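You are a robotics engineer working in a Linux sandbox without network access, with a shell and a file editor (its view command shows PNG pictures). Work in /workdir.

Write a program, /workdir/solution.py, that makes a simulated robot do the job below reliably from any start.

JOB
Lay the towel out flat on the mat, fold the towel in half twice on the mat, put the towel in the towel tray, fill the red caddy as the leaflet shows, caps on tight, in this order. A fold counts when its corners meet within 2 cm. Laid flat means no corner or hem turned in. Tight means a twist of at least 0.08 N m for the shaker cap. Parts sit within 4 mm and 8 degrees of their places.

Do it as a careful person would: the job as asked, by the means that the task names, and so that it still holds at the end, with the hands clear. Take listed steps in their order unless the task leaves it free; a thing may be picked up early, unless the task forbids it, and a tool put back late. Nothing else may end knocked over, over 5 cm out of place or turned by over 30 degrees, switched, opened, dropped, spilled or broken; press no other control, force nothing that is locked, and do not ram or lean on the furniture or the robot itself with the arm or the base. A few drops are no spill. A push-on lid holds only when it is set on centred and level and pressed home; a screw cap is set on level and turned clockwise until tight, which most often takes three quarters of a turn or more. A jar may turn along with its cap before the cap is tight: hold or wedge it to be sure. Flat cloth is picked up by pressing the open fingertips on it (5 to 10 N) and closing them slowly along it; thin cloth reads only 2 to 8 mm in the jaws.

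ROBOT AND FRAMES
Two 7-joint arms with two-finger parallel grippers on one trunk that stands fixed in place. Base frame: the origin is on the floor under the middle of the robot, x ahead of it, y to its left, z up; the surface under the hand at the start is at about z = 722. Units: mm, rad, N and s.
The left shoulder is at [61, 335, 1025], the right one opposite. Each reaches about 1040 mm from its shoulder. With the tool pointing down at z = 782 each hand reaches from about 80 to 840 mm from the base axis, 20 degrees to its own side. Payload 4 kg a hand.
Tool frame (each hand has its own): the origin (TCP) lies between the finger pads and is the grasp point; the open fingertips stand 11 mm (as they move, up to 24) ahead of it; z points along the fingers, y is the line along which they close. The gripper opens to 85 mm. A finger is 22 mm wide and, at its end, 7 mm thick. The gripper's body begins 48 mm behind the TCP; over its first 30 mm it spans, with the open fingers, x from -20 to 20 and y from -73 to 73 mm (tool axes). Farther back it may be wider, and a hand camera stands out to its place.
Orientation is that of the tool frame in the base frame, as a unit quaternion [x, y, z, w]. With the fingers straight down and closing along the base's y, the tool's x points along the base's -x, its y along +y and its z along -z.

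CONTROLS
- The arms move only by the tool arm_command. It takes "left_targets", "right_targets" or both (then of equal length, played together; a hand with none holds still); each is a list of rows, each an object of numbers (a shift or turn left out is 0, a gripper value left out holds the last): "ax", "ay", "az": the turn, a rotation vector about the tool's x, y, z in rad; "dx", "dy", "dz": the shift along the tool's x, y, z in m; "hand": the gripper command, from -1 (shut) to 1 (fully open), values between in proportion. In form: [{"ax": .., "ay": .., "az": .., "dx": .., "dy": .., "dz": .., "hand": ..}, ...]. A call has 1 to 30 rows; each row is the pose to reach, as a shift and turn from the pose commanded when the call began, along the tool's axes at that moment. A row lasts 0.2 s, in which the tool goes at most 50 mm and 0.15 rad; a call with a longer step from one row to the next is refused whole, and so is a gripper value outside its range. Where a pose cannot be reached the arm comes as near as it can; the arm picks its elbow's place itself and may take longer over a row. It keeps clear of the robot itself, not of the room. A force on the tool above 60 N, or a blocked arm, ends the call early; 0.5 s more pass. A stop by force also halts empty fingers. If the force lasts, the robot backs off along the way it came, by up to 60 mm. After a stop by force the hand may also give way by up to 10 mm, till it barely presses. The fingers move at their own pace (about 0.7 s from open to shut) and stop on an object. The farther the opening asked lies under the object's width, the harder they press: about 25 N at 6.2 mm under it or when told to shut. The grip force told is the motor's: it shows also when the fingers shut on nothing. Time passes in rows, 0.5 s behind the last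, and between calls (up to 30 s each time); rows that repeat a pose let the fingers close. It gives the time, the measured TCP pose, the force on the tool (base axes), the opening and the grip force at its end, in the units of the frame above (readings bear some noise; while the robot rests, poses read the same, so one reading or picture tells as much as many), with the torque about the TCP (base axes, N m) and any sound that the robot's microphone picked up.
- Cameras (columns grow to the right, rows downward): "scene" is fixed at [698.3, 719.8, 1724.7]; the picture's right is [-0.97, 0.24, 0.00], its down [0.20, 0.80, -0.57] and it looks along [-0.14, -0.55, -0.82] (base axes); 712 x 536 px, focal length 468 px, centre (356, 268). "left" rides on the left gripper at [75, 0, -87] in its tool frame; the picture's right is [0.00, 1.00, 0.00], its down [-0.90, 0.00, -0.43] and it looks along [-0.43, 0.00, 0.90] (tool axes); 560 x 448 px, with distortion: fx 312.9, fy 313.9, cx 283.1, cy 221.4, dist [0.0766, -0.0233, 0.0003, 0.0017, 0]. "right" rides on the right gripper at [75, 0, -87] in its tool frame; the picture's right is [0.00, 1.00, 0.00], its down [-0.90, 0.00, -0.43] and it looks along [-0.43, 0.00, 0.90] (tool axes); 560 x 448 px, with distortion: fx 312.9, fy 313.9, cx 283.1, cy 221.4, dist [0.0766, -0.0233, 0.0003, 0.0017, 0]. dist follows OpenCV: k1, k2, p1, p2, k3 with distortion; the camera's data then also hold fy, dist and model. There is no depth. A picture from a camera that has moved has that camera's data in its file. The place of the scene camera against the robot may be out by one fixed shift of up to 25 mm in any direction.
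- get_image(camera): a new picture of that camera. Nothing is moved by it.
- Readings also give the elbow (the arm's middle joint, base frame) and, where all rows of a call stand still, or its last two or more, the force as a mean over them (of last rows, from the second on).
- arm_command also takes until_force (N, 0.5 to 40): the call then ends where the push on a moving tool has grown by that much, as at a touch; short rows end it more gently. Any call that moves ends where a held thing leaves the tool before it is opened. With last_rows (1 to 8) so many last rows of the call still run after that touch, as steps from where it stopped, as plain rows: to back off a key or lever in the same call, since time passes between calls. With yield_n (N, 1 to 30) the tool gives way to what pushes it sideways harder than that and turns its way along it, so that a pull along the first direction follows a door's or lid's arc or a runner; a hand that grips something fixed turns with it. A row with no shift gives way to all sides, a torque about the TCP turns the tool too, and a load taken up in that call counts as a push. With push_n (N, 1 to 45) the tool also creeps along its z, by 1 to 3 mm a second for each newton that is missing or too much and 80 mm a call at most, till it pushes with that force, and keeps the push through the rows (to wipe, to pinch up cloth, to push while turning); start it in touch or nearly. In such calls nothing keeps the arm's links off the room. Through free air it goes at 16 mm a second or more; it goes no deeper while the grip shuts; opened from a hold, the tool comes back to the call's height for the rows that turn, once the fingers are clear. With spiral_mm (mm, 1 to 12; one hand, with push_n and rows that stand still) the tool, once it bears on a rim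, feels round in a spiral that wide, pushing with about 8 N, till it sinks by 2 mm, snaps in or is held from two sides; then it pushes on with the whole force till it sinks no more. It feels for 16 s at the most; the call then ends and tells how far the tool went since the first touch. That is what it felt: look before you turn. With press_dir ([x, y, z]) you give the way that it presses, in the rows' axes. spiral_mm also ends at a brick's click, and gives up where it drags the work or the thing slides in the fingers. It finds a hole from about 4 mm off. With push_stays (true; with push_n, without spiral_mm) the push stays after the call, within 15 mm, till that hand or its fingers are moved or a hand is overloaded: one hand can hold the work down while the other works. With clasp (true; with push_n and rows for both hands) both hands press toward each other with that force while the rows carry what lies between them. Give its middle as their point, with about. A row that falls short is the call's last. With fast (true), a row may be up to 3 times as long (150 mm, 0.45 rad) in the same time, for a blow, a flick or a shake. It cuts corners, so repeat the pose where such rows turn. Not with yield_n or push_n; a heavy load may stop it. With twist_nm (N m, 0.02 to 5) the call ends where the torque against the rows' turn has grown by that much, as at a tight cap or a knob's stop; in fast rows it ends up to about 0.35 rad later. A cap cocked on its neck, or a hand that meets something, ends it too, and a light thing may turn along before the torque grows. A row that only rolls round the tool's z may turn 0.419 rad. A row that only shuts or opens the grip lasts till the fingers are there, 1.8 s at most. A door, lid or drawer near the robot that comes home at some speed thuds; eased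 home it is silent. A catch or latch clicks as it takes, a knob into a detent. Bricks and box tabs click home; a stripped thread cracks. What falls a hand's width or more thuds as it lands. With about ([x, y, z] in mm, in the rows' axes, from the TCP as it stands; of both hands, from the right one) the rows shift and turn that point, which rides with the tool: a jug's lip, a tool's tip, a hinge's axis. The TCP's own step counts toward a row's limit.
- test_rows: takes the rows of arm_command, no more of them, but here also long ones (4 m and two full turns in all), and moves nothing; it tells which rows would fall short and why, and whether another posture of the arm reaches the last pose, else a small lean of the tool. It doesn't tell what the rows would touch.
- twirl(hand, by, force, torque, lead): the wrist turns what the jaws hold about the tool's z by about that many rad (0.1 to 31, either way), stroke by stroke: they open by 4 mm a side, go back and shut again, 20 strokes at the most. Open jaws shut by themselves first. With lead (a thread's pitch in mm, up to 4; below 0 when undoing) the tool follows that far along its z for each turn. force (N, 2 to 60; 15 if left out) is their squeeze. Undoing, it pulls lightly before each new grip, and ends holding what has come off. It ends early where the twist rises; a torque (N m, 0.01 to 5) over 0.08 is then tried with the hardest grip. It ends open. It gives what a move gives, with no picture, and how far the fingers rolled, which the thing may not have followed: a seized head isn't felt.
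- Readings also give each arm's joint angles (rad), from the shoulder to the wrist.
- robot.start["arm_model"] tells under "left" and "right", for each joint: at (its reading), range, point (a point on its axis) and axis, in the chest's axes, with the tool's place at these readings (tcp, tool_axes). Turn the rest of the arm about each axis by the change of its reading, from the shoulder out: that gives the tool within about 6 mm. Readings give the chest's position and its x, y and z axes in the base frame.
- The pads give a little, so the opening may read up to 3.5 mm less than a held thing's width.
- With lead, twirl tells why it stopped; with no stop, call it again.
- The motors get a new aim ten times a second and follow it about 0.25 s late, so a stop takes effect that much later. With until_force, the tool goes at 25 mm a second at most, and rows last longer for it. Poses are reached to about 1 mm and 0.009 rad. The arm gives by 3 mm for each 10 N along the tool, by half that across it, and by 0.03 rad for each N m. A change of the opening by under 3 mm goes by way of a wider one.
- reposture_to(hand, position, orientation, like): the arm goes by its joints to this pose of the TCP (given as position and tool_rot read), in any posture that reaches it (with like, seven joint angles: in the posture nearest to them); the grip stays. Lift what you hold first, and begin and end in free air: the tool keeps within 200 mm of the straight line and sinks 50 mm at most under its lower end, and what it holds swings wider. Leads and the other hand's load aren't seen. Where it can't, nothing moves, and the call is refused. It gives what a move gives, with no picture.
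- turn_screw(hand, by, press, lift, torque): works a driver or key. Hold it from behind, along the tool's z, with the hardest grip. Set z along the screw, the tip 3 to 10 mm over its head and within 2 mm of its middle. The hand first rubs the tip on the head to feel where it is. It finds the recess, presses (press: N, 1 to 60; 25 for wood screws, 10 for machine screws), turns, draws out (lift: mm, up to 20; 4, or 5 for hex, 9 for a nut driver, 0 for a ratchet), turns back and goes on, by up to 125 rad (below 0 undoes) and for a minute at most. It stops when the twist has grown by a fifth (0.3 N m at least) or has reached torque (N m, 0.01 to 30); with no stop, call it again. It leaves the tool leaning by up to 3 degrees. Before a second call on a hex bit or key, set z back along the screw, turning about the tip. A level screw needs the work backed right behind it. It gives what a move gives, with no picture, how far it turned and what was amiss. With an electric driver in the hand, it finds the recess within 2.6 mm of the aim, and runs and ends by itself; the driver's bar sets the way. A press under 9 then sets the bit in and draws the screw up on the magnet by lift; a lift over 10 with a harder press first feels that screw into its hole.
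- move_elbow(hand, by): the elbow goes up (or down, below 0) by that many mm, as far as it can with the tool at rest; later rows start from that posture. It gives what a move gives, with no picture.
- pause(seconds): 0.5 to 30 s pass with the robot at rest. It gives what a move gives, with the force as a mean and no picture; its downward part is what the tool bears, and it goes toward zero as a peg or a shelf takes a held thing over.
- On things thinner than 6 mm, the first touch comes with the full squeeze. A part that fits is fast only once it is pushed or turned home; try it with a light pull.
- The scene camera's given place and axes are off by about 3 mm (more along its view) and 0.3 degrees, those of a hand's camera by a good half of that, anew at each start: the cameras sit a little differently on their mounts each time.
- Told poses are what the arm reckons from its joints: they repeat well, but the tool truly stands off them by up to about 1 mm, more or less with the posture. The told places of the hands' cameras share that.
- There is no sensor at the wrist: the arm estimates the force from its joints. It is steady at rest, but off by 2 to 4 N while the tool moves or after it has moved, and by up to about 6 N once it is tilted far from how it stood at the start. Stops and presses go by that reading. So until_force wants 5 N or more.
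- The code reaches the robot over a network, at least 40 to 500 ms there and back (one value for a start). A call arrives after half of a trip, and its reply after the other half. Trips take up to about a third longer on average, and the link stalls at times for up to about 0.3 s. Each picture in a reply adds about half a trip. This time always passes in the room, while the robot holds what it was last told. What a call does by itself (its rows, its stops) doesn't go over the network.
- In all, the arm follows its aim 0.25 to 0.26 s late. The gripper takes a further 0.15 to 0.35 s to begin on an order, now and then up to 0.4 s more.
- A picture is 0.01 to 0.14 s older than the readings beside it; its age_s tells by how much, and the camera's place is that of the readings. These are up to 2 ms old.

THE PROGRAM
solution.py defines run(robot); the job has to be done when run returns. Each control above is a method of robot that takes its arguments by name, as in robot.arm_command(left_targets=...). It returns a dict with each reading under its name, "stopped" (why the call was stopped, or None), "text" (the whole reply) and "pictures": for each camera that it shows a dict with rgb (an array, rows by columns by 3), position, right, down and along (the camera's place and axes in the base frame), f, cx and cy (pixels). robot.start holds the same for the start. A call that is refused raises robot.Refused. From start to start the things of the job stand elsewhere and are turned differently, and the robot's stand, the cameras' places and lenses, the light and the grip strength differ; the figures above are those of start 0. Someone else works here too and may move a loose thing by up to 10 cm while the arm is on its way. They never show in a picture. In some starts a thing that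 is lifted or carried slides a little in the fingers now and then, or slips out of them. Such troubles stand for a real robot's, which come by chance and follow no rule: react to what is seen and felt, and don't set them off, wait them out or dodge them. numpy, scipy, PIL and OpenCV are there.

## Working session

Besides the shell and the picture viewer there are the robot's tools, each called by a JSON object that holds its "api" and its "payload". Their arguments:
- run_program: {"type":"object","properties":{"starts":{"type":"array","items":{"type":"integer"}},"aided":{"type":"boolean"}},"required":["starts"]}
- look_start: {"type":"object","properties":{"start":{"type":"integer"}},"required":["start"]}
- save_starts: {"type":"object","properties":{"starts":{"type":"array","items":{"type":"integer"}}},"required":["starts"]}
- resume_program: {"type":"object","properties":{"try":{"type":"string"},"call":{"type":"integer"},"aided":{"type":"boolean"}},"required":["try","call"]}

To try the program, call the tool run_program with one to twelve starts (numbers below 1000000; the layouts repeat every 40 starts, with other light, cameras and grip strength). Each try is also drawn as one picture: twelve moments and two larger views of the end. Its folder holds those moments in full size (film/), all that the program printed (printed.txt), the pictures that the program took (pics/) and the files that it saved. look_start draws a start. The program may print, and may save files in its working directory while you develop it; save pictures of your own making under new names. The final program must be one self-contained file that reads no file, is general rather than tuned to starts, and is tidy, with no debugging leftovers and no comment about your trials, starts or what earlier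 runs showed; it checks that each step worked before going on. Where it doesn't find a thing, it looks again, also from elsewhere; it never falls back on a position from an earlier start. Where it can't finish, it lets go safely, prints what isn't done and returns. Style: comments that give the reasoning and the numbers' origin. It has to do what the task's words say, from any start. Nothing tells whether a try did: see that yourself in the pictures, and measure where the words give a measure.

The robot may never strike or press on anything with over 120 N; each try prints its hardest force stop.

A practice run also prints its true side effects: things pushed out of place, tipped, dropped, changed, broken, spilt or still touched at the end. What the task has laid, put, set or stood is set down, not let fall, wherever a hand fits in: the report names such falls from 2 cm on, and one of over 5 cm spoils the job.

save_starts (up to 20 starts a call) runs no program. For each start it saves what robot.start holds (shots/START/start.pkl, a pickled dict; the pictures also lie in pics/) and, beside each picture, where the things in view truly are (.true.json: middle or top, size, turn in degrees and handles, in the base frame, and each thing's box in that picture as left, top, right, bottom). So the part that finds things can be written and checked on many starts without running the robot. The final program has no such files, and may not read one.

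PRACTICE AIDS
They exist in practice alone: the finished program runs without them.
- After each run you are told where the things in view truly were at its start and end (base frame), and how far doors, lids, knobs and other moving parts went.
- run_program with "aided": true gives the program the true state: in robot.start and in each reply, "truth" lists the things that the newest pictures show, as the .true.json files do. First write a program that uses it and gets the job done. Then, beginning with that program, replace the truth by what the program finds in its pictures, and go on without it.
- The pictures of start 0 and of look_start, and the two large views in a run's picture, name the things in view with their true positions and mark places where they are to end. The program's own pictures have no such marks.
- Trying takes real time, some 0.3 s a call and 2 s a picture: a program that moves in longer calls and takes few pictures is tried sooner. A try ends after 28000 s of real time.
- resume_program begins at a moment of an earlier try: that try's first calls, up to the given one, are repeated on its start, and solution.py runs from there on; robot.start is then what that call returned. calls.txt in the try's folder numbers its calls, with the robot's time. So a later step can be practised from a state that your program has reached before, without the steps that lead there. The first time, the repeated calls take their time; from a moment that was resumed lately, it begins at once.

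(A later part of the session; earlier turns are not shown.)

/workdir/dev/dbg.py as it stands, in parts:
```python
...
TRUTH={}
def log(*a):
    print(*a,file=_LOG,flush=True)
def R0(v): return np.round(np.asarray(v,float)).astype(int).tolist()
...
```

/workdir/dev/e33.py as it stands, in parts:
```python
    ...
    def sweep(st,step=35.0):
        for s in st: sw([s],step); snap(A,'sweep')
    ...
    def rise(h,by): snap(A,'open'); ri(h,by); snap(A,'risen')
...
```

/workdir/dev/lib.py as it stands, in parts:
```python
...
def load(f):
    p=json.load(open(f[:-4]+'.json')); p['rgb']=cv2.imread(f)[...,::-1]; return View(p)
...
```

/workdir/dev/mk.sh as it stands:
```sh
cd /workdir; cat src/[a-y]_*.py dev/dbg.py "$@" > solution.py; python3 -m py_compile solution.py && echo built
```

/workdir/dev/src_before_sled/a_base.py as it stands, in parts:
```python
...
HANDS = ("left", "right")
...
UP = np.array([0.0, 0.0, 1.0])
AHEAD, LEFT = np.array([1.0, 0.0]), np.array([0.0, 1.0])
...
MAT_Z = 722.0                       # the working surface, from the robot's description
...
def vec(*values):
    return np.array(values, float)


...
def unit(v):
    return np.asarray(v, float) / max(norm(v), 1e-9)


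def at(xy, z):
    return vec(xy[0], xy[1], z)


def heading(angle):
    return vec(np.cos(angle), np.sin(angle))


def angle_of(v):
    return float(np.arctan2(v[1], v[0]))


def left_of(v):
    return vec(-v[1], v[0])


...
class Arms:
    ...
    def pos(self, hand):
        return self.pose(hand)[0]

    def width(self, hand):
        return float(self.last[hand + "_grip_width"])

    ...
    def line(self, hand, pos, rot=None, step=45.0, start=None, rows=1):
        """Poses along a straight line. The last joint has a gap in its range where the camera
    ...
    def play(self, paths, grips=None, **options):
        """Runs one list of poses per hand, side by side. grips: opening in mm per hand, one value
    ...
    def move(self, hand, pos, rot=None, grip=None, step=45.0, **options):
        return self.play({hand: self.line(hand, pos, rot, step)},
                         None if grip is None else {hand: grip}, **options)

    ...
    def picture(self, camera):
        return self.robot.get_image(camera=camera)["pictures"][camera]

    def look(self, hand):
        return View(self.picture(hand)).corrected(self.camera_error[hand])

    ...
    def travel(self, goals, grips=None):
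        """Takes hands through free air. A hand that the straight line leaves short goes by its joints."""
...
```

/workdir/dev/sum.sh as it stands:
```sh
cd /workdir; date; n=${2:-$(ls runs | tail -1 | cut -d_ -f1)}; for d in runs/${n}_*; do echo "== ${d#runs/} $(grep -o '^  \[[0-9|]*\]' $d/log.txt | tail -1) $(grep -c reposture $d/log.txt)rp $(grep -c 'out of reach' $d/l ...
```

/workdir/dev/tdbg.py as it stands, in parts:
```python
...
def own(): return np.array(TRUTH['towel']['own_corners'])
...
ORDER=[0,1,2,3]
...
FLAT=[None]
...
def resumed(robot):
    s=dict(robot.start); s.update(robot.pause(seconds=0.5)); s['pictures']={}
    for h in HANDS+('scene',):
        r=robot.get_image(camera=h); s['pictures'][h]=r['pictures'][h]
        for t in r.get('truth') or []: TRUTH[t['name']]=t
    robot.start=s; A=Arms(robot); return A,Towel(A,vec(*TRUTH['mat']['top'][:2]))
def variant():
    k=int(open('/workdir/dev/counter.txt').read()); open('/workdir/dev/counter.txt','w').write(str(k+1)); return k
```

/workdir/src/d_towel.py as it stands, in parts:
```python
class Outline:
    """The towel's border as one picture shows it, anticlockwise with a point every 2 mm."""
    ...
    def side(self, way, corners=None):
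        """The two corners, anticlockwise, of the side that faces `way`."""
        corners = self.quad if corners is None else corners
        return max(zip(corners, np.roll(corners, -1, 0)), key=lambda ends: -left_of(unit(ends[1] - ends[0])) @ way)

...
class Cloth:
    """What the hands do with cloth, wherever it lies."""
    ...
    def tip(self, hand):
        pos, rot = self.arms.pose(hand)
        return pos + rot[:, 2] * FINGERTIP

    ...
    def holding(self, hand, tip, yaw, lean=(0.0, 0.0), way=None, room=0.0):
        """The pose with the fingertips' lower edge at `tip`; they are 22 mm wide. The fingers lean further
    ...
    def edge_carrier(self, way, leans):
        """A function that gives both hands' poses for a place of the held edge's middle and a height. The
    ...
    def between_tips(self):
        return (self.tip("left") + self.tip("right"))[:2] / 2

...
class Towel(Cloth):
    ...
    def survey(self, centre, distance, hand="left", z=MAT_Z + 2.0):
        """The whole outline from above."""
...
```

```bash
cd /workdir; cat src/e_shapes.py src/f_caddy.py
```

```text
# Colours by hue in degrees. The parts' paints lie 20 degrees or more apart in every light.
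OTHER_COLOUR, WHITE, RED, ORANGE, YELLOW, GREEN, TEAL, BLUE, PURPLE = range(9)
HUES = {RED: (-20, 11), ORANGE: (11, 34), YELLOW: (34, 66), GREEN: (95, 163),
        TEAL: (163, 198), BLUE: (198, 236), PURPLE: (245, 310)}


def colours_of(rgb):
    """The colour of each pixel. White is told from the grey table, and the bag roll's blue from the
    paler mat, by their own levels in this picture."""
    hue, saturation, value = cv2.split(cv2.cvtColor(cv2.GaussianBlur(rgb, (0, 0), 0.7) / 255.0, cv2.COLOR_RGB2HSV))
    hue = (hue + 30.0) % 360.0 - 30.0
    colours = np.full(hue.shape, OTHER_COLOUR, np.uint8)
    for colour, (low, high) in HUES.items():
        colours[(hue >= low) & (hue < high) & (saturation > 0.3) & (value > 0.13)] = colour
    blue = colours == BLUE
    mat = np.median(saturation[blue]) if blue.sum() > 12000 else 0.36
    colours[blue & (saturation < mat + 0.06)] = OTHER_COLOUR
    grey = saturation < 0.25
    if grey.any():
        colours[grey & (value > np.clip(1.45 * np.percentile(value[grey], 35), 0.4, 0.6))] = WHITE
    return colours


def edge_points(view, image, pixels, normals, reach, signed):
    """Moves each pixel along its normal to the strongest step of the image within `reach` pixels.
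    Returns the new pixels and the steps' heights. With `signed`, only steps down count."""
    along = np.arange(-reach - 1.0, reach + 1.1, 0.5)
    spread = np.c_[-normals[:, 1], normals[:, 0]][:, None, None] * vec(-1.5, 0.0, 1.5)[:, None]
    probes = (pixels[:, None, None] + normals[:, None, None] * along[:, None, None] + spread).astype(np.float32)
    probes = probes.reshape(len(pixels), -1, 2)
    values = cv2.remap(image, probes[..., 0], probes[..., 1], cv2.INTER_CUBIC)
    values = values.reshape(len(pixels), len(along), 3, -1).mean(2)
    steps, along = values[:, :-4] - values[:, 4:], along[2:-2]
    steps = steps[..., 0] if signed else np.linalg.norm(steps, axis=2)
    best = np.clip(np.argmax(steps * np.exp(-0.5 * (along / reach) ** 2), 1), 1, len(along) - 2)
    before, peak, after = (steps[np.arange(len(pixels)), best + k] for k in (-1, 0, 1))
    offsets = along[best] + 0.25 * np.clip((before - after) / np.minimum(before - 2 * peak + after, -1e-3), -2.0, 2.0)
    return pixels + normals * offsets[:, None], np.where(view.hidden(pixels), 0.0, peak)


class Part:
    """A thing's shape: a profile of (height, radius, colour up to the next entry), swept round a
    circle or, for a box, round a rectangle. Its own frame lies at its middle with z up."""

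    def __init__(self, name, profile, box=None):
        self.name, self.box = name, box
        self.height = max(z for z, _, _ in profile)
        self.radius = max(r for _, r, _ in profile) * (norm(box) if box else 1.0)
        section = np.array([heading(a) for a in np.arange(24) * np.pi / 12])
        facing = section
        if box:
            section = section / np.abs(section).max(1, keepdims=True)
            facing, section = np.trunc(section * 1.001), section * box
        self.vertices = np.vstack([np.c_[section * r, np.full(24, z - self.height / 2)] for z, r, _ in profile if r])
        rows = []
        for (z0, r0, colour), (z1, r1, _) in zip(profile, profile[1:] + profile[:1]):
            length = np.hypot(z1 - z0, (r1 - r0) * (np.mean(box) if box else 1.0))
            if colour is None:
                continue
            count = int(np.ceil(length / 7.0))
            for k, t in enumerate((np.arange(count) + 0.5) / count):
                r, some = r0 + (r1 - r0) * t, slice(k % 2, None, 2)
                normals = np.c_[facing[some] * (z1 - z0), np.full(12, r0 - r1)]
                rows.append(np.c_[section[some] * r, np.full(12, z0 + (z1 - z0) * t - self.height / 2),
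                                  normals / np.linalg.norm(normals, axis=1, keepdims=True),
                                  np.full(12, r * length / count), np.full(12, colour)])
        rows = np.vstack(rows)
        self.points, self.normals, self.areas, self.colours = rows[:, :3], rows[:, 3:6], rows[:, 6], rows[:, 7].astype(int)
        self.paints = np.setdiff1d(self.colours, [OTHER_COLOUR])

    def rests(self, upright):
        """The orientations in which it may stand, or lie, on the table."""
        yaws = np.arange(24) * np.pi / 12
        if upright:
            return [turn(UP * yaw) for yaw in (yaws[:12] if self.box else yaws[:1])]
        sides = [vec(0.0, np.pi / 2, 0.0)] + ([vec(np.pi / 2, 0.0, 0.0)] if self.box else [])
        return [turn(UP * yaw) @ turn(side) for side in sides for yaw in (yaws[:12] if self.box else yaws)]

    def likeness(self, views, centres, rot):
        """For each centre, the share of the surface that has its colour in the pictures, less the
        share of a halo round it that has those colours too. 1 is a perfect match."""
        total, count = np.zeros(len(centres)), np.zeros(len(centres))
        points, normals, vertices = self.points @ rot.T, self.normals @ rot.T, self.vertices @ rot.T
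        # White walls are in shade and look like the table. A label tells more than white does, and
        # its hole is all that tells the tape from the towel.
        worth = self.areas * np.select([self.colours == WHITE, self.colours == OTHER_COLOUR], [normals[:, 2] > 0.35, 8.0], 2.0)
        round_about = np.array([heading(a) for a in np.arange(12) * np.pi / 6])
        for view in views:
            eye = view.origin - centres
            eye /= np.linalg.norm(eye, axis=1, keepdims=True)
            weights = np.maximum(eye @ normals.T, 0.0) * worth
            colours, seen = view.colours_at(centres[:, None] + points)
            match = np.sum(weights * seen * (colours == self.colours), 1) / (np.sum(weights * seen, 1) + 1e-9)
            across = np.cross(eye, view.axes[1])
            across /= np.linalg.norm(across, axis=1, keepdims=True)
            ways = round_about @ np.stack([across, np.cross(eye, across)], 1)
            halo, _ = view.colours_at(centres[:, None] + vertices[np.argmax(ways @ vertices.T, 2)] + ways * 4.5)
            in_view = np.sum(weights * seen, 1) > 0.7 * np.sum(weights, 1)
            total += in_view * (match - 0.7 * np.isin(halo, self.paints).mean(1))
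            count += in_view
        return total / np.maximum(count, min(len(views), 2) * 0.7 + 0.3)

    def search(self, views, places, floor, upright=True):
        """The likeliest pose over these places on the table: (likeness, centre, orientation)."""
        best, rests = (-1.0, None, None), self.rests(upright)
        for rot in rests:
            centres = np.c_[places, np.full(len(places), floor - (self.vertices @ rot[2]).min())]
            # Only where some picture shows its colour on a point that faces up is it worth the whole test.
            probes = self.points[np.argsort(-(self.normals + 0.01 * self.points) @ rot[2])[:24:5]] @ rot.T
            hits = sum(np.isin(view.colours_at(centres[:, None] + probes)[0], self.paints).sum(1) for view in views)
            order = np.argsort(-hits)[:1500]
            centres = centres[order[hits[order] >= 2]]
            if len(centres):
                scores = self.likeness(views, centres, rot)
                best = max(best, (scores.max(), centres[np.argmax(scores)], rot), key=lambda b: b[0])
        if best[1] is not None:
            centres = best[1] + np.c_[grid((-4.0, -4.0), (4.1, 4.1), 1.0), np.zeros(81)]
            scores = self.likeness(views, centres, best[2])
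            best = (scores.max(), centres[scores > scores.max() - 0.02].mean(0), best[2])
        return best

    def silhouette(self, view, centre, rot):
        """Points in the part's frame along its outline in this picture, and the outline's normals there."""
        pixels = view.project(centre + self.vertices @ rot.T)
        hull = cv2.convexHull(pixels.astype(np.float32), returnPoints=False)[:, 0]
        hull = np.r_[hull, hull[0]]
        steps = np.diff(pixels[hull], axis=0)
        along = np.r_[0.0, np.cumsum(np.linalg.norm(steps, axis=1))]
        marks = (np.arange(60) + 0.5) / 60 * along[-1]
        steps = steps[np.searchsorted(along, marks) - 1]
        return (np.stack([np.interp(marks, along, self.vertices[hull, i]) for i in range(3)], 1),
                np.c_[steps[:, 1], -steps[:, 0]] / np.linalg.norm(steps, axis=1, keepdims=True))

    def refine(self, views, centre, rot):
        """Fits the outline to the pictures' edges by a level shift and a turn. Returns the centre,
        the orientation and the share of the outline that has an edge within a pixel."""
        def posed(x):
            return centre + at(x, 0.0), turn(UP * x[2] / 30.0) @ rot
        x = np.zeros(4)     # the last lets the outline swell, so that blur doesn't pull it to one side
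        for reach in (6.0, 4.0, 2.5):
            pos, now = posed(x)
            marks = []
            for view in views:
                points, normals = self.silhouette(view, pos, now)
                found, steps = edge_points(view, view.rgb, view.project(pos + points @ now.T), normals, reach, False)
                marks.append((view, points, normals, found, np.clip(steps / 30.0 - 0.2, 0.0, 1.0)))

            def misfit(x):
                pos, now = posed(x)
                return np.concatenate([(np.sum((view.project(pos + points @ now.T) - found) * normals, 1) + x[3]) * weights
                                       for view, points, normals, found, weights in marks] + [x * (0.1, 0.1, 0.1, 1.0)])
            fit = least_squares(misfit, x, loss="cauchy", f_scale=0.3 * reach, max_nfev=15)
            x = fit.x
        weights = np.concatenate([mark[4] for mark in marks])
        return (*posed(x), float(np.mean((weights > 0.1) & (np.abs(fit.fun[:-4]) < 1.5 * weights))))


# Heights and radii in mm, measured in pictures from the side and from above.
ABSORBER = Part("absorber bottle", [(0, 0, WHITE), (0, 22, WHITE), (20, 22, ORANGE), (47, 22, WHITE), (53, 22, WHITE),
                                    (63, 13.7, WHITE), (75, 13.7, WHITE), (75, 0, None)])
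EYEWASH = Part("eyewash bottle", [(0, 0, WHITE), (0, 18, WHITE), (23, 18, GREEN), (47, 18, WHITE), (53, 18, WHITE),
                                  (64, 9, WHITE), (75, 9, WHITE), (75, 0, None)])
BAG_ROLL = Part("bag roll", [(0, 0, BLUE), (0, 15, BLUE), (24, 15, WHITE), (46, 15, BLUE), (69, 15, BLUE),
                             (70, 14, BLUE), (70, 0, None)])
TUBE = Part("test strip tube", [(0, 0, PURPLE), (0, 10, PURPLE), (50, 10, WHITE), (50, 11, WHITE),
                                (59, 11, WHITE), (60, 10, WHITE), (60, 0, None)])
TAPE = Part("hazard tape", [(0, 15, YELLOW), (0, 27, YELLOW), (18, 27, YELLOW), (18, 15, None),
                            (18, 9, OTHER_COLOUR), (18, 0, None)])
GLOVES = Part("glove pack", [(0, 0, TEAL), (0, 1, TEAL), (60, 1, TEAL), (60, 0, None)], box=(12.5, 22.5))
SHAKER_CAP = Part("shaker cap", [(0, 0, ORANGE), (0, 18.3, ORANGE), (13, 18.3, ORANGE), (15, 17, ORANGE), (15, 0, None)])
DUST_CAP = Part("dust cap", [(0, 0, GREEN), (0, 13.5, GREEN), (12, 13, GREEN), (20, 11, GREEN), (20, 0, None)])
PARTS = (TAPE, ABSORBER, EYEWASH, BAG_ROLL, GLOVES, TUBE, SHAKER_CAP, DUST_CAP)


# The caddy in its own frame: x along it, y toward the back row, z up from its foot. Measured by
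# fitting pictures from several sides; the pockets are about 1.5 mm wider than their parts.
CADDY_FLOOR, CADDY_TOP = 5.0, 25.0
PLACES = {TAPE: (-59.0, -28.3), ABSORBER: (-52.0, 28.0), EYEWASH: (12.0, 28.0), BAG_ROLL: (64.0, 28.0),
          GLOVES: (14.0, -28.2), TUBE: (66.0, -28.0)}
POCKET_RADII = {ABSORBER: 22.8, EYEWASH: 18.7, BAG_ROLL: 15.8, TUBE: 10.8}
BOTTLE_OF = {SHAKER_CAP: ABSORBER, DUST_CAP: EYEWASH}
BLOCKS = (((-90.0, 2.0), (90.0, 60.0), CADDY_TOP), ((42.0, -60.0), (90.0, 2.0), CADDY_TOP),
          ((-3.0, -56.0), (31.0, -2.0), 20.0), ((-90.0, -60.0), (42.0, 2.0), CADDY_FLOOR))


def caddy_edges(filled):
    """Points along the edges of the caddy's upper faces, and the level way out over each edge."""
    rows = []
    for a, b, z in (((90, 60), (-90, 60), CADDY_TOP), ((-90, 60), (-90, 2), CADDY_TOP), ((-90, 2), (-10, 2), CADDY_TOP),
                    ((42, 2), (42, -60), CADDY_TOP), ((42, -60), (90, -60), CADDY_TOP), ((90, -60), (90, 60), CADDY_TOP),
                    ((-90, -15), (-90, -60), CADDY_FLOOR), ((-90, -60), (-10, -60), CADDY_FLOOR)):
        a, b = at(a, z), at(b, z)
        rows += [np.r_[p, np.cross(unit(b - a), UP)] for p in np.linspace(a, b, int(norm(b - a) / 4.0))[1:-1]]
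    for part, radius in POCKET_RADII.items():
        if part not in filled:
            ways = [at(heading(a), 0.0) for a in np.arange(32) * np.pi / 16]
            rows += [np.r_[at(PLACES[part], CADDY_TOP) + way * radius, -way] for way in ways]
    return np.array(rows)[:, :3], np.array(rows)[:, 3:]


def fit_caddy(views, pose, filled=(), calibrate=False):
    """Fits the caddy's edges, at each of which the red gets weaker. With `calibrate` the camera's error
    is fitted too: it turns with the hand from picture to picture, while the caddy stays.
    Returns the pose, the share of the edges that were found, and that error."""
    points, outward = caddy_edges(filled)
    redness = [v.rgb[..., 0] - 0.5 * (v.rgb[..., 1] + v.rgb[..., 2]) for v in views]
    # Pixels of misfit per unit of each unknown: the caddy stands on the table, or at most 2 mm higher
    # on the mat, and a camera is a few mm off.
    doubt = np.r_[0.0, 0.0, 1.0, 0.5, 0.5, 0.0, np.full(3, 0.4), np.full(3, 0.8)] if calibrate else vec(0, 0, 3, 3, 3, 0)

    def posed(x):
        return pose[0] + x[:3], turn(x[3:6] / 100.0) @ pose[1], [v.corrected(x[6:]) if calibrate else v for v in views]
    x = np.zeros(len(doubt))
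    for reach in (9.0, 6.0, 4.0, 2.0, 2.0):
        pos, rot, now = posed(x)
        marks = []
        for view, image in zip(now, redness):
            edges = pos + points @ rot.T
            pixels = view.project(edges)
            along = view.project(edges + np.cross(UP, outward) @ rot.T) - pixels
            normals = np.c_[-along[:, 1], along[:, 0]] / (np.linalg.norm(along, axis=1, keepdims=True) + 1e-9)
            found, steps = edge_points(view, image, pixels, normals, reach, True)
            marks.append((found, normals, steps > 8.0, ~view.hidden(pixels)))

        def misfit(x):
            pos, rot, now = posed(x)
            return np.concatenate([np.sum((view.project(pos + points @ rot.T) - found) * normals, 1)[strong]
                                   for view, (found, normals, strong, _) in zip(now, marks)])
        # The pull of the doubts must not fade as that of outlying edges does.
        weights = 1.0 / np.sqrt(1.0 + (misfit(x) / (0.5 * reach)) ** 2)
        for _ in range(2):
            x = least_squares(lambda x: np.r_[misfit(x) * weights, x * (doubt + 0.01)], x, max_nfev=6).x
            weights = 1.0 / np.sqrt(1.0 + (misfit(x) / (0.2 * reach)) ** 2)
    share = np.sum(np.abs(misfit(x)) < 1.0) / max(sum(mark[3].sum() for mark in marks), 0.6 * len(points))
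    return posed(x)[:2], float(share), x[6:]


def find_caddy(views, filled=()):
    """The caddy's pose from the red patch in the pictures, or None. Of the two ways round that the
    patch allows, the one with more edges wins."""
    chart = Chart((100.0, -200.0), (1050.0, 850.0), 2.0)
    points = np.dstack([chart.xy, np.full(chart.xy.shape[:2], TABLE_Z + 18.0)])
    patches = []
    for view in views:
        colours, seen = view.colours_at(points)
        labels, count = ndimage.label(ndimage.binary_closing(colours == RED, iterations=2))
        if count:
            patch = labels == 1 + np.argmax(np.bincount(labels.ravel())[1:])
            if seen[ndimage.binary_dilation(patch, iterations=2)].all():
                middle, size, angle = cv2.minAreaRect(chart.xy[patch].astype(np.float32))
                patches.append((norm(np.sort(size) - (120.0, 180.0)), view, middle, np.radians(angle + 90.0 * (size[0] < size[1]))))
    if not patches:
        return None
    off, view, middle, yaw = min(patches, key=lambda patch: patch[0])
    fits = [fit_caddy([view], (at(middle, TABLE_Z + 0.5), turn(UP * (yaw + flip))), filled) for flip in (0.0, np.pi)]
    pose, share, _ = max(fits, key=lambda fit: fit[1])
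    return pose if off < 35.0 and share > 0.4 else None
```

```bash
cd /workdir; cat src/g_kit.py dev/kdbg.py dev/f2.py
```

```text
# How far above its foot each part is gripped: as high as its straight wall allows, so that the
# fingers stay above the pocket.
GRIP_HEIGHT = {TAPE: 0.0, ABSORBER: 41.0, EYEWASH: 41.0, BAG_ROLL: 50.0, GLOVES: 44.0, TUBE: 46.0,
               SHAKER_CAP: 0.0, DUST_CAP: 0.0}
PAD = 11.0              # the grip point lies this far behind the fingertips
CARRY_Z = TABLE_Z + 112.0   # a carried part's lowest point clears the capped bottles by 2 cm
ROOM = 7.0              # the open fingers stand this far off each side of a part


class Kit:
    """Finds the parts and fills the caddy. All of it lies on the left, so the left hand works alone."""

    def __init__(self, arms, mat):
        self.arms, self.mat, self.kin = arms, mat, arms.kin["left"]
        self.caddy = None
        self.loose = {}         # part: (centre, orientation)
        self.filled = []
        self.held = None        # the held part's centre and orientation in the tool frame
        self.low, self.high = mat + (-290.0, -MAT_SIZE[1] / 2), mat + (320.0, 620.0)

    # Looking.

    def past_mat(self, xy):
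        """How far a place lies outside the mat; below 0 inside."""
        return np.max(np.abs(xy[..., :2] - self.mat) - MAT_SIZE / 2, axis=-1)

    def floor(self, xy):
        return MAT_Z if self.past_mat(xy) < 0.0 else TABLE_Z

    def scan(self, rows=(440.0, 130.0)):
        """Pictures all over the left of the table; finds the caddy and every part not yet in it."""
        arms, views = self.arms, []
        spots = [(x, y) for k, y in enumerate(rows) for x in (-170.0, 20.0, 200.0)[::(-1) ** k]]
        for spot in spots:
            arms.travel({"left": arms.look_pose("left", at(self.mat + spot, MAT_Z), 450.0)}, {"left": FULL_OPEN})
            views.append(arms.look("left"))
        self.caddy = find_caddy(views, self.filled) or self.caddy
        self.loose = self.find_parts(views, [p for p in PARTS if p not in self.filled], grid(self.low, self.high, 5.0))

    def find_parts(self, views, wanted, places):
        """The surest finds come first and claim their ground, since a bottle's label alone looks like a cap."""
        found = {}
        taken = [(self.seat(p)[0], p.radius) for p in self.filled]
        for upright, least in ((True, 0.55), (False, 0.5), (True, 0.3)):
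            while True:
                free = places
                for centre, radius in taken:
                    free = free[np.linalg.norm(free - centre[:2], axis=1) > radius + 8.0]
                finds = sorted(((*p.search(views, free, TABLE_Z + 1.0, upright), p) for p in wanted if p not in found),
                               key=lambda find: -find[0])
                finds = [find for find in finds if find[0] > least]
                clash = False
                for _, centre, rot, part in finds:
                    if any(norm((centre - c)[:2]) < r + 7.0 for c, r in taken):
                        clash = True
                    else:
                        found[part] = (centre, rot)
                        taken.append((centre, part.radius))
                if not clash:
                    break
        return found

    def overhead(self, point, distance, rot, rows=(90.0, 200.0)):
        """The TCP's place from which the camera, at this orientation of the tool, sees a point as
        nearly from above as these picture rows allow."""
        place, axes, focal, middle = self.arms.mount["left"]
        down = axes @ rot.T @ -UP
        row = np.clip(middle + focal * down[1] / max(down[2], 0.1), *rows)
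        return point - rot @ (place + unit(axes[2] + axes[1] * (row - middle) / focal) * distance)

    def calibrate(self):
        """The camera sits 1 to 4 mm off its told place, which is more than the pockets forgive."""
        arms, views = self.arms, []
        middle = self.caddy[0] + UP * CADDY_TOP
        for side, distance, row in ((-1.45, 270.0, 130.0), (0.0, 190.0, 130.0), (0.0, 290.0, 210.0), (1.45, 270.0, 130.0)):
            rot = tool(angle_of(middle - self.kin.shoulder) + side)
            pos = self.overhead(middle, distance, rot, (row, row))
            if self.kin.reaches(pos, rot):
                arms.travel({"left": (pos, rot)}, {"left": FULL_OPEN})
                views.append(View(arms.picture("left")))
        pose = find_caddy(views[:1], self.filled) or self.caddy
        pose, share, error = fit_caddy(views, pose, self.filled, calibrate=True)
        if share < 0.75 or len(views) < 3:
            return False
        self.caddy, arms.camera_error["left"] = pose, error
        return True

    def look_at_caddy(self, rot):
        """Fits the caddy anew, also with a part in the hand. Returns how far it has moved."""
        arms, before = self.arms, self.caddy
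        for distance in (290.0, 430.0):
            pos = self.overhead(before[0] + UP * CADDY_TOP, distance, rot, (100.0, 110.0))
            arms.travel({"left": (pos, rot) if self.kin.reaches(pos, rot) else arms.look_pose("left", before[0], distance, row=100.0)})
            view = arms.look("left")
            view.last_row = 195.0 if self.held else view.last_row
            pose, share, _ = fit_caddy([view], before, self.filled)
            pose = pose if share > 0.6 else find_caddy([view], self.filled)
            if pose:
                self.caddy = pose
                return norm(pose[0] - before[0]) + 100.0 * norm(rotvec_of(pose[1] @ before[1].T))
        raise Setback("the caddy isn't where it was")

    def seat(self, part):
        """Centre and orientation of a part in its place in the caddy."""
        pos, rot = self.caddy
        if part in BOTTLE_OF:       # the cap's top is 2 mm thick
            local = at(PLACES[BOTTLE_OF[part]], CADDY_FLOOR + BOTTLE_OF[part].height + 2.0 - part.height / 2)
        else:
            local = at(PLACES[part], CADDY_FLOOR + part.height / 2)
        return pos + rot @ local, rot

    # Planning.

    def obstacles(self, but=()):
        """Points on the caddy and the parts."""
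        poses = {**self.loose, **{p: self.seat(p) for p in self.filled}}
        clouds = [centre + part.vertices @ rot.T for part, (centre, rot) in poses.items() if part not in but]
        clouds += [centre + part.points[::2] @ rot.T for part, (centre, rot) in poses.items() if part not in but]
        tops = [np.c_[g, np.full(len(g), z)] for low, high, z in BLOCKS for g in [grid(low, np.add(high, 0.1), 6.0)]]
        return np.vstack(clouds + [self.caddy[0] + np.vstack(tops) @ self.caddy[1].T])

    def holds_of(self, part, centre, rot, leans, points):
        """The ways to hold a part that rests at this pose, as (cost, lean, width, TCP, orientation). The fingers
        close level and across the part, and may lean about that line."""
        upright = rot[2, 2] > 0.7
        if not upright:
            yaws = angle_of(rot[:, 2]) + vec(0.0, np.pi)
        elif part.box:
            yaws = angle_of(rot[:, 1]) + np.arange(4) * np.pi / 2
        else:
            yaws = np.arange(24) * np.pi / 12 + angle_of(self.caddy[1][:, 0])
        floor = centre[2] + (part.vertices @ rot[2]).min()
        holds = []
        for lean, yaw in itertools.product(leans, yaws):
            now = tool(yaw, heading(yaw) * lean)
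            width = np.ptp(part.vertices @ rot.T @ now[:, 1])
            point = centre + rot[:, 2] * (max(GRIP_HEIGHT[part], 0.0 if upright else part.height / 2) - part.height / 2)
            # The lower corner of a fingertip, 22 mm wide, stays 2.5 mm above the table.
            point[2] = max(point[2], floor + 2.5 + PAD * np.cos(lean) + 11.0 * abs(np.sin(lean)))
            pos = point - now[:, 2] * (tips_ahead(width) - PAD)
            if self.kin.reaches(pos, now, 0.15) and self.kin.reaches(pos + UP * 115.0, now, 0.15):
                gap = hand_clearance(pos, now, width + 2 * ROOM, points)
                aside = abs(wrap(yaw - angle_of(centre - self.kin.shoulder)))
                if gap > 1.0 and aside < 2.4:
                    holds.append((3.0 * abs(lean) + 0.2 * aside ** 2 + 0.25 * max(14.0 - gap, 0.0) + 0.1 * width,
                                  lean, width, pos, now))
        return sorted(holds, key=lambda hold: hold[0])

    def plan(self, part, goal, leans):
        """The best pair of a hold where the part is and one at the goal that are the same hold of the
        part: (TCP, orientation) of the first and the orientation of the second. None if there is none."""
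        centre, rot = self.loose[part]
        points = self.obstacles([part, BOTTLE_OF.get(part)] if goal[0][2] > TABLE_Z + 60.0 else [part])
        pairs = []
        for cost, lean, width, pos, now in self.holds_of(part, centre, rot, leans, self.obstacles([part])):
            if rot[2, 2] < 0.7:     # standing it up swings the hand by a right angle
                lean += np.sign(now[:, 0] @ at(rot[:, 2], 0.0)) * np.pi / 2
            if -0.61 < lean < 1.2 and all(abs(lean - pair[1]) > 0.01 or abs(width - pair[2]) > 5.0 for pair in pairs):
                pairs.append((cost, lean, width, pos, now))
        pairs = [(cost + end[0], pos, now, end[4]) for cost, lean, width, pos, now in pairs
                 for end in self.holds_of(part, *goal, [lean], points) if abs(end[2] - width) < 5.0]
        return min(pairs, key=lambda pair: pair[0])[1:] if pairs else None

    def free_spots(self, part, least_y):
        """Places on level ground with room for the fingers all round, the handiest first."""
        spots = grid((self.low[0] + 55.0, least_y), self.high - 80.0, 15.0)
        spots = spots[np.abs(self.past_mat(spots)) > part.radius + 14.0]
        points = np.vstack([self.obstacles([part])[::3, :2], self.avoid])
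        gaps = np.array([np.linalg.norm(points - spot, axis=1).min() for spot in spots]) - part.radius
        reach = np.linalg.norm(spots - self.kin.shoulder[:2], axis=1)
        cost = 6.0 * np.maximum(75.0 - gaps, 0.0) + np.abs(reach - 560.0) + 0.3 * np.linalg.norm(spots - self.loose[part][0][:2], axis=1)
        return [spots[i] for i in np.argsort(cost) if gaps[i] > 25.0][:12]

    avoid = np.zeros((0, 2))

    # Handling.

    def sight(self, part, rot, distance):
        """Looks at a loose part from above and notes its pose. Returns how far it has moved."""
        arms, (centre, turned) = self.arms, self.loose[part]
        pos = self.overhead(centre, distance, rot)
        arms.travel({"left": (pos, rot) if self.kin.reaches(pos, rot) else arms.look_pose("left", centre, distance)}, {"left": FULL_OPEN})
        view = arms.look("left")
        likeness, found, now = part.search([view], grid(centre[:2] - 16.0, centre[:2] + 16.1, 4.0), self.floor(centre), turned[2, 2] > 0.7)
        if likeness < 0.25:
            found, now = centre, turned
        found, now, share = part.refine([view], found, now)
        if share < 0.55:
            raise Setback("the %s isn't where it was" % part.name)
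        self.loose[part] = (found, now)
        return norm(found - centre)

    def pick(self, part, goal, leans):
        """Takes a part so that it can be put at the goal. Returns the tool's orientation there."""
        arms = self.arms
        plan = self.plan(part, goal, leans)
        if plan:
            self.sight(part, plan[1], 220.0)
            plan = self.plan(part, goal, leans)
        if not plan:
            return None
        pos, rot, end = plan
        centre, turned = self.loose[part]
        width = np.ptp(part.vertices @ turned.T @ rot[:, 1])
        above = pos + UP * max(centre[2] + (part.vertices @ turned[2]).max() + 45.0 - pos[2], 60.0)
        arms.travel({"left": (at(pos, max(above[2], TABLE_Z + 125.0)), rot)})
        # Someone may have moved it meanwhile.
        if part.likeness([arms.look("left")], centre[None], turned)[0] < 0.2:
            raise Setback("the %s has moved" % part.name)
        arms.move("left", above, grip=width + 2 * ROOM)
        if not arms.move("left", pos, step=6.0, until_force=9.0):
            arms.move("left", above + UP * 30.0)
            raise Setback("the fingers met something beside the %s" % part.name)
        arms.grip("left", 0.0)
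        if not -5.0 < arms.width("left") - width < 2.5:
            self.let_go(width)
            raise Setback("the fingers missed the %s" % part.name)
        pos, rot = arms.pose("left")
        # The closing fingers have pushed it to their middle.
        self.held = (rot.T @ (centre - pos) * (1.0, 0.0, 1.0), width)
        del self.loose[part]
        self.carry(part, at(pos, pos[2] + CARRY_Z - TABLE_Z), rot)
        return end

    def carry(self, part, pos, rot):
        self.arms.travel({"left": (pos, rot)})
        if self.arms.width("left") < self.held[1] - 6.0:
            self.held = None
            raise Setback("the %s slipped out of the fingers" % part.name)

    def let_go(self, width):
        arms = self.arms
        arms.grip("left", width + 9.0)
        arms.move("left", at(arms.pos("left"), max(arms.pos("left")[2] + 45.0, TABLE_Z + 125.0)))
        self.held = None

    def lower(self, part, centre, rot, clear):
        """Brings the held part over `centre` and lowers it till it bears. Returns how far above
        that place it stopped."""
        arms = self.arms
        pos = centre - rot @ self.held[0]
        self.carry(part, at(pos, max(pos[2] + CARRY_Z - centre[2] + part.height / 2, pos[2] + clear)), rot)
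        self.carry(part, pos + UP * clear, rot)
        arms.move("left", pos - UP * 5.0, step=2.5, until_force=6.0)
        return arms.pos("left")[2] - pos[2]

    def set_aside(self, part, least_y):
        """Stands a part upright on a free spot."""
        for spot in self.free_spots(part, least_y):
            yaw = angle_of(spot - self.kin.shoulder[:2]) + np.pi / 2
            goal = (at(spot, self.floor(spot) + part.height / 2), turn(UP * yaw))
            rot = self.pick(part, goal, np.arange(-0.4, 1.11, 0.1))
            if rot is not None:
                self.lower(part, goal[0], rot, 14.0)
                self.let_go(self.held[1])
                self.loose[part] = goal
                return
        raise Setback("the hand can't take the %s where it is" % part.name)

    def fetch(self, part, leans):
        """Takes a part for its place. One that lies, leans on the mat's edge or is too far for that
        hold is first stood on a better spot."""
        for _ in range(3):
            centre, rot = self.loose[part]
            if rot[2, 2] > 0.7 and abs(self.past_mat(centre)) > part.radius + 5.0:
                end = self.pick(part, self.seat(part), leans)
                if end is not None:
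                    return end
            self.set_aside(part, self.mat[1] - 60.0)
        raise Setback("the hand can't bring the %s to its place" % part.name)

    def insert(self, part):
        arms = self.arms
        rot = self.fetch(part, np.arange(-0.4, 0.41, 0.1))
        self.look_at_caddy(rot)
        depth = 28.0 if part is TAPE else 20.0
        high = self.lower(part, self.seat(part)[0], rot, depth + 10.0)
        for search in ({}, {"spiral_mm": 3.0}):
          if high > 5.0:
            arms.play({"left": [arms.pose("left")] * 6}, push_n=10.0, press_dir=(rot.T @ -UP).tolist(), **search)
            high = arms.pos("left")[2] - (self.seat(part)[0] - rot @ self.held[0])[2]
        self.let_go(self.held[1])
        self.filled.append(part)
        return high
import json,traceback
_TOWEL[0]=False
trace(Kit,'sight','calibrate','look_at_caddy','lower','set_aside','insert')
def true_local(name):
    c=TRUTH['spill kit caddy']; t=TRUTH[name]; u=heading(np.radians(c['yaw'])); d=vec(*t['centre'][:2])-c['centre'][:2]
    return R1([d@u,d@left_of(u),t['foot_top_z'][0]-c['centre'][2]+16,t['tilt'],t['yaw']])
def start_kit(robot):
    A=Arms(robot)
    for t in robot.start.get('truth') or []: TRUTH[t['name']]=t
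    K=Kit(A,vec(*TRUTH['mat']['top'][:2]))
    A.travel({'right':(vec(430,-430,1080),tool(0.0))})
    return A,K
def scan(K):
    K.scan(); log('R scan',{p.name[:5]:(round(norm(c[:2]-TRUTH[p.name]['centre'][:2])) if p.name in TRUTH else -1,round(r[2,2])) for p,(c,r) in K.loose.items()})
def run(robot):
    try: body(robot)
    except Exception: log('R EXC',traceback.format_exc()[-500:])
META=[]
def khook(self,part,centre,rot):
    A=self.arms; A.picture('left'); p,R=A.pose('left')
    META.append(dict(n=_N[0],part=part.name,pos=p.tolist(),rot=R.tolist(),held=self.held[0].tolist(),goal=centre.tolist(),err=A.camera_error['left'].tolist(),caddy=[self.caddy[0].tolist(),self.caddy[1].tolist()],filled=[q.name for q in self.filled],truth=TRUTH.get(part.name)))
    json.dump(META,open('meta.json','w'))
Kit.hook=khook
def tr(*names):
    return [(n[:5],true_local(n)) for n in names]
def txt(r): return [l for l in r['text'].split('\n') if not re.match(r'(left|right|time|chest)[_ :]',l)]
import re
def attempt(K,f,part):
    for k in range(3):
        try:
            if part not in K.loose: log('R missing',part.name); return
            return f(part)
        except Lost as e: log('R lost',e); scan(K)
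        except Failed as e: log('R failed',e); return
def body(robot):
    A,K=start_kit(robot); scan(K); log('R cal',K.calibrate(),R1(A.camera_error['left']))
    variant=int(robot.start['pictures']['scene']['position'][0]*10)%2
    def ins(part):
        h=K.insert(part); A.picture('left'); log('R in',part.name[:6],round(h,1),true_local(part.name))
    for part in PARTS[:6]: attempt(K,ins,part)
    def state(w,cap):
        A.picture('left'); log('R',w,'z',round(A.pos('left')[2]-z0[0],1),'F',R0(A.force('left')),'Tz',A.last['left_torque'][2],true_local(cap.name),true_local(BOTTLE_OF[cap].name)[3:],txt(A.last))
    z0=[0]
    def cap(part):
        rot=K.fetch(part,[0.0]); K.look_at_caddy(rot); z0[0]=(K.seat(part)[0]-rot@K.held[0])[2]
        K.lower(part,K.seat(part)[0],rot,24.0); state('touch',part)
        if part is DUST_CAP:
            for f in (10,20,30): A.play({'left':[A.pose('left')]*8},push_n=f); state('push%d'%f,part)
        elif variant==0:
            for k in range(3):
                A.last=robot.twirl(hand='left',by=4.0,force=20,torque=0.12,lead=3.0); state('twirl',part)
        else:
            for k in range(5):
                p,R=A.pose('left'); A.play({'left':[(p,R)]*3+[(p,R@turn([0,0,0.2*i])) for i in range(1,9)]},push_n=12,twist_nm=0.15); state('turn',part)
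                A.grip('left',45); A.play({'left':A.line('left',A.pos('left'),R)}); A.grip('left',0)
        K.let_go(K.held[1]); K.filled.append(part); state('end',part)
    for part in PARTS[6:]: attempt(K,cap,part)
    A.travel({'left':A.look_pose('left',K.caddy[0],400)}); A.picture('left')
```

```bash
cd /workdir; cat > dev/e39.py <<'E'
def snap(A,w,cam='left'):
    A.picture(cam); C=own()[ORDER]; t=(Cloth(A).tip('left')); log('R',w,'tip',R0(t),str(R0(C-(0,0,722))).replace(', ',','),'top',round(TRUTH['towel']['top_z']-722),[A.width(h) for h in HANDS])
def scoop(T,hand,xy,inside,yaw,band,dh,push,gap=7.0):
    A=T.arms; op=band+gap
    def pose(w,z=None):
        tilt=min(dh/(w+7.0),0.16); p,r=T.holding(hand,at(xy+inside*(band-w/2),MAT_Z+2.0+dh/2),yaw,inside*tilt,heading(yaw),60.0)
        return (p if z is None else at(p,z)),r
    p,r=pose(op); A.travel({hand:(p+UP*40,r)},{hand:op}); A.move(hand,p+UP*6,step=8.0)
    A.move(hand,p,step=4.0)
    ws=np.r_[op,op,op,np.linspace(op,0,8),0,0]; z=A.pos(hand)[2]
    A.play({hand:[pose(w,z) for w in ws]},{hand:ws},push_n=push)
def body(robot):
    A,T=resumed(robot); ORDER[:]=json.load(open('/workdir/runs/073_start11/outl.json'))[-1]['order']; FLAT[0]=own()
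    o=Outline(A.look('left')); k=variant(); band,dh,gap=(44.0,2.2,7.0); log('R variant',k)
    near,far=o.side(-LEFT); u=unit(far-near); n=left_of(u)
    T.check_hold=lambda h:None
    scoop(T,'left',near+u*16,n,angle_of(u),band,dh,10.0,gap); snap(A,'L')
    leans=(vec(0.3,-0.45),vec(-0.22,0.0))
    T.sweep([{'left':T.holding('left',T.tip('left')+UP*7,0.0,leans[0])}])
    scoop(T,'right',far-u*20,n,angle_of(u),band,dh,10.0,gap)
    st=T.edge_carrier(n,lambda z:leans); c=T.between_tips(); L=296-2*band
    T.sweep([st(c+n*0.12*L,40.0),st(c+n*0.3*L,68.0),st(c+n*0.5*L,80.0)],20.0)
    def opening(op,wipe,rise=0.0,**o):
        ws=np.linspace(0,op,5); P={h:A.pose(h) for h in HANDS}
        A.play({h:[(P[h][0]+P[h][1][:,1]*np.sign(P[h][1][:2,1]@n)*w/2*0+at(n*w/2,w/2*abs(P[h][1][2,1])),P[h][1]) for w in ws] for h in HANDS},{h:ws for h in HANDS}); snap(A,'open')
        A.play({h:A.line(h,A.pos(h)+at(n*wipe,rise),step=12.0) for h in HANDS},**o); snap(A,'wiped')
        T.rise(HANDS,90.0)
    if k==0:
        st=T.edge_carrier(n,lambda z:(vec(0.3,-0.7),vec(-0.22,-0.6)))
        T.sweep([st(c+n*0.75*L,60.0),st(c+n*0.93*L,30.0),st(c+n*L,16.0)],20.0); snap(A,'down'); opening(24.0,45.0,15.0)
    if k==1:
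        T.sweep([st(c+n*0.75*L,60.0),st(c+n*0.93*L,28.0),st(c+n*L,12.0)],20.0); snap(A,'down'); opening(30.0,55.0)
    if k==2:
        T.sweep([st(c+n*0.75*L,62.0),st(c+n*0.95*L,42.0)],20.0); snap(A,'down'); opening(30.0,50.0)
    snap(A,'end'); T.survey(c+n*170,330.0)
E
echo 0 > dev/counter.txt; bash dev/mk.sh dev/tdbg.py dev/e39.py
```

```text
built
```

{"api": "resume_program", "payload": {"try": "073_start11", "call": 109, "aided": true}}

```text
start 11: the program ran to its end; ended at 309 s after 27 calls; force stops 0; side effects: none; picture: runs/087_start11/film.png
truly, at the start (base frame, mm): towel middle [863.0, 188.0, 739.0], its own corners [[804.0, 228.0, 723.0], [902.0, 251.0, 723.0], [947.0, 176.0, 742.0], [773.0, 44.0, 723.0]], 32% lying open; mat top [650.0, 5.0, 722.0], turned -90.0 degrees; tray top [560.0, -390.0, 724.0], turned -90.0 degrees; spill kit caddy middle [519.0, 466.0, 736.0], turned 103.0 degrees; absorber bottle middle [742.0, 518.0, 757.0], turned -65.0 degrees; eyewash bottle middle [848.0, 284.0, 757.0], turned -98.0 degrees; bag roll middle [770.0, 390.0, 755.0], turned -46.0 degrees; test strip tube middle [666.0, 463.0, 750.0], turned 137.0 degrees; hazard tape middle [600.0, 139.0, 731.0], turned -51.0 degrees; glove pack middle [704.0, 329.0, 750.0], turned -14.0 degrees; shaker cap middle [668.0, 522.0, 727.0], turned -147.0 degrees; dust cap middle [436.0, 205.0, 732.0], turned -81.0 degrees
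truly, at the end (base frame, mm): towel middle [552.0, -13.0, 726.0], its own corners [[458.0, 60.0, 725.0], [453.0, 33.0, 745.0], [457.0, 25.0, 746.0], [463.0, 61.0, 723.0]], 26% lying open; mat top [650.0, 5.0, 722.0], turned -90.0 degrees; tray top [560.0, -390.0, 724.0], turned -90.0 degrees; spill kit caddy middle [519.0, 466.0, 736.0], turned 103.0 degrees; absorber bottle middle [742.0, 518.0, 757.0], turned -65.0 degrees; eyewash bottle middle [848.0, 284.0, 757.0], turned -98.0 degrees; bag roll middle [770.0, 390.0, 755.0], turned -46.0 degrees; test strip tube middle [666.0, 463.0, 750.0], turned 137.0 degrees; hazard tape middle [600.0, 139.0, 731.0], turned -51.0 degrees; glove pack middle [704.0, 329.0, 750.0], turned -14.0 degrees; shaker cap middle [668.0, 522.0, 727.0], turned -147.0 degrees; dust cap middle [436.0, 205.0, 732.0], turned -81.0 degrees; towel tray middle [560.0, -390.0, 735.0], turned -90.0 degrees; lockout padlock middle [490.0, -743.0, 755.0], turned -8.0 degrees
```

{"api": "resume_program", "payload": {"try": "073_start11", "call": 109, "aided": true}}

```text
start 11: the program ran to its end; ended at 309 s after 27 calls; force stops 0; side effects: none; picture: runs/088_start11/film.png
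truly, at the start (base frame, mm): towel middle [863.0, 188.0, 739.0], its own corners [[804.0, 228.0, 723.0], [902.0, 251.0, 723.0], [947.0, 176.0, 742.0], [773.0, 44.0, 723.0]], 32% lying open; mat top [650.0, 5.0, 722.0], turned -90.0 degrees; tray top [560.0, -390.0, 724.0], turned -90.0 degrees; spill kit caddy middle [519.0, 466.0, 736.0], turned 103.0 degrees; absorber bottle middle [742.0, 518.0, 757.0], turned -65.0 degrees; eyewash bottle middle [848.0, 284.0, 757.0], turned -98.0 degrees; bag roll middle [770.0, 390.0, 755.0], turned -46.0 degrees; test strip tube middle [666.0, 463.0, 750.0], turned 137.0 degrees; hazard tape middle [600.0, 139.0, 731.0], turned -51.0 degrees; glove pack middle [704.0, 329.0, 750.0], turned -14.0 degrees; shaker cap middle [668.0, 522.0, 727.0], turned -147.0 degrees; dust cap middle [436.0, 205.0, 732.0], turned -81.0 degrees
truly, at the end (base frame, mm): towel middle [555.0, -11.0, 726.0], its own corners [[459.0, 61.0, 725.0], [457.0, 32.0, 747.0], [461.0, 26.0, 747.0], [464.0, 62.0, 723.0]], 27% lying open; mat top [650.0, 5.0, 722.0], turned -90.0 degrees; tray top [560.0, -390.0, 724.0], turned -90.0 degrees; spill kit caddy middle [519.0, 466.0, 736.0], turned 103.0 degrees; absorber bottle middle [742.0, 518.0, 757.0], turned -65.0 degrees; eyewash bottle middle [848.0, 284.0, 757.0], turned -98.0 degrees; bag roll middle [770.0, 390.0, 755.0], turned -46.0 degrees; test strip tube middle [666.0, 463.0, 750.0], turned 137.0 degrees; hazard tape middle [600.0, 139.0, 731.0], turned -51.0 degrees; glove pack middle [704.0, 329.0, 750.0], turned -14.0 degrees; shaker cap middle [668.0, 522.0, 727.0], turned -147.0 degrees; dust cap middle [436.0, 205.0, 732.0], turned -81.0 degrees; towel tray middle [560.0, -390.0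, 735.0], turned -90.0 degrees; lockout padlock middle [490.0, -743.0, 755.0], turned -8.0 degrees
```

{"api": "resume_program", "payload": {"try": "073_start11", "call": 109, "aided": true}}

```text
start 11: the program ran to its end; ended at 309 s after 27 calls; force stops 0; side effects: none; picture: runs/089_start11/film.png
truly, at the start (base frame, mm): towel middle [863.0, 188.0, 739.0], its own corners [[804.0, 228.0, 723.0], [902.0, 251.0, 723.0], [947.0, 176.0, 742.0], [773.0, 44.0, 723.0]], 32% lying open; mat top [650.0, 5.0, 722.0], turned -90.0 degrees; tray top [560.0, -390.0, 724.0], turned -90.0 degrees; spill kit caddy middle [519.0, 466.0, 736.0], turned 103.0 degrees; absorber bottle middle [742.0, 518.0, 757.0], turned -65.0 degrees; eyewash bottle middle [848.0, 284.0, 757.0], turned -98.0 degrees; bag roll middle [770.0, 390.0, 755.0], turned -46.0 degrees; test strip tube middle [666.0, 463.0, 750.0], turned 137.0 degrees; hazard tape middle [600.0, 139.0, 731.0], turned -51.0 degrees; glove pack middle [704.0, 329.0, 750.0], turned -14.0 degrees; shaker cap middle [668.0, 522.0, 727.0], turned -147.0 degrees; dust cap middle [436.0, 205.0, 732.0], turned -81.0 degrees
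truly, at the end (base frame, mm): towel middle [551.0, -13.0, 726.0], its own corners [[459.0, 59.0, 726.0], [451.0, 44.0, 744.0], [453.0, 35.0, 744.0], [464.0, 61.0, 723.0]], 26% lying open; mat top [650.0, 5.0, 722.0], turned -90.0 degrees; tray top [560.0, -390.0, 724.0], turned -90.0 degrees; spill kit caddy middle [519.0, 466.0, 736.0], turned 103.0 degrees; absorber bottle middle [742.0, 518.0, 757.0], turned -65.0 degrees; eyewash bottle middle [848.0, 284.0, 757.0], turned -98.0 degrees; bag roll middle [770.0, 390.0, 755.0], turned -46.0 degrees; test strip tube middle [666.0, 463.0, 750.0], turned 137.0 degrees; hazard tape middle [600.0, 139.0, 731.0], turned -51.0 degrees; glove pack middle [704.0, 329.0, 750.0], turned -14.0 degrees; shaker cap middle [668.0, 522.0, 727.0], turned -147.0 degrees; dust cap middle [436.0, 205.0, 732.0], turned -81.0 degrees; towel tray middle [560.0, -390.0, 735.0], turned -90.0 degrees; lockout padlock middle [490.0, -743.0, 755.0], turned -8.0 degrees
```

```bash
cd /workdir; for n in 087 088 089; do bash dev/sum.sh '^R' $n 200; done
```

```text
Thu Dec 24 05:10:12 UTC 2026
== 087_start11   [305|114] 0rp 1oor
R variant 0
R L tip [474,-198,724] [[459,-202,5],[464,-201,1],[458,58,1],[453,56,3]] top 21 [7.8,85.1]
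R down tip [472,12,741] [[457,11,19],[461,8,16],[463,61,1],[458,59,3]] top 46 [6.3,3.0]
R open tip [472,24,749] [[458,23,26],[459,21,25],[463,61,1],[458,60,3]] top 39 [24.4,24.1]
R wiped tip [472,58,760] [[453,33,23],[457,25,24],[463,61,1],[458,60,3]] top 24 [24.4,24.1]
R end tip [471,58,850] [[453,33,23],[457,25,24],[463,61,1],[458,60,3]] top 24 [24.4,24.1]
R seen 330 [210,202,149,153] 43 [[-5,-12],[-1,-20],[5,16],[0,15]] dz 23 top 24
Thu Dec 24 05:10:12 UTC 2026
== 088_start11   [306|111] 0rp 1oor
R variant 1
R L tip [474,-198,723] [[460,-201,6],[465,-201,1],[458,58,1],[453,56,3]] top 19 [7.8,85.1]
R down tip [472,13,736] [[457,13,15],[464,10,11],[464,62,1],[460,60,3]] top 44 [5.5,2.2]
R open tip [472,28,743] [[457,32,25],[461,25,24],[464,62,1],[459,61,3]] top 39 [30.0,30.3]
R wiped tip [472,61,743] [[457,32,25],[461,26,25],[464,62,1],[459,61,3]] top 25 [30.0,30.3]
R end tip [472,61,832] [[457,32,25],[461,26,25],[464,62,1],[459,61,3]] top 25 [30.0,30.3]
R seen 330 [208,202,148,154] 43 [[-3,-13],[1,-19],[4,17],[-1,16]] dz 24 top 25
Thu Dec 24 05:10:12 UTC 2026
== 089_start11   [305|85] 0rp 1oor
R variant 2
R L tip [474,-199,724] [[459,-202,6],[465,-202,1],[456,56,1],[452,54,3]] top 20 [7.8,85.1]
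R down tip [472,2,767] [[457,1,45],[464,-2,41],[464,61,1],[459,59,3]] top 73 [6.3,2.2]
R open tip [472,17,774] [[451,44,22],[453,35,22],[464,61,1],[459,59,4]] top 22 [30.0,30.0]
R wiped tip [471,56,774] [[451,44,22],[453,35,22],[464,61,1],[459,59,4]] top 22 [30.0,30.0]
R end tip [472,56,864] [[451,44,22],[453,35,22],[464,61,1],[459,59,4]] top 22 [30.0,30.0]
R seen 330 [212,203,152,150] 35 [[-6,-6],[-4,-15],[7,11],[2,9]] dz 21 top 22
```

```bash
cd /workdir; ls runs/089_start11/pics | tail -5; python3 - <<'E'
from PIL import Image
import glob
ims=[]
for r in ('087','088','089'):
    f=sorted(glob.glob(f'runs/{r}_start11/pics/*left.png'))
    ims.append(Image.open(f[-1]).crop((130,30,430,250)).resize((600,440)))
    ims.append(Image.open(f[-2]).crop((130,130,430,350)).resize((600,440)))
W=Image.new('RGB',(1800,880))
for i,m in enumerate(ims): W.paste(m,(600*(i//2),440*(i%2)))
W.resize((1350,660)).save('/tmp/m.png')
E
```

```text
166_left.png
168_left.json
168_left.png
171_left.json
171_left.png
```

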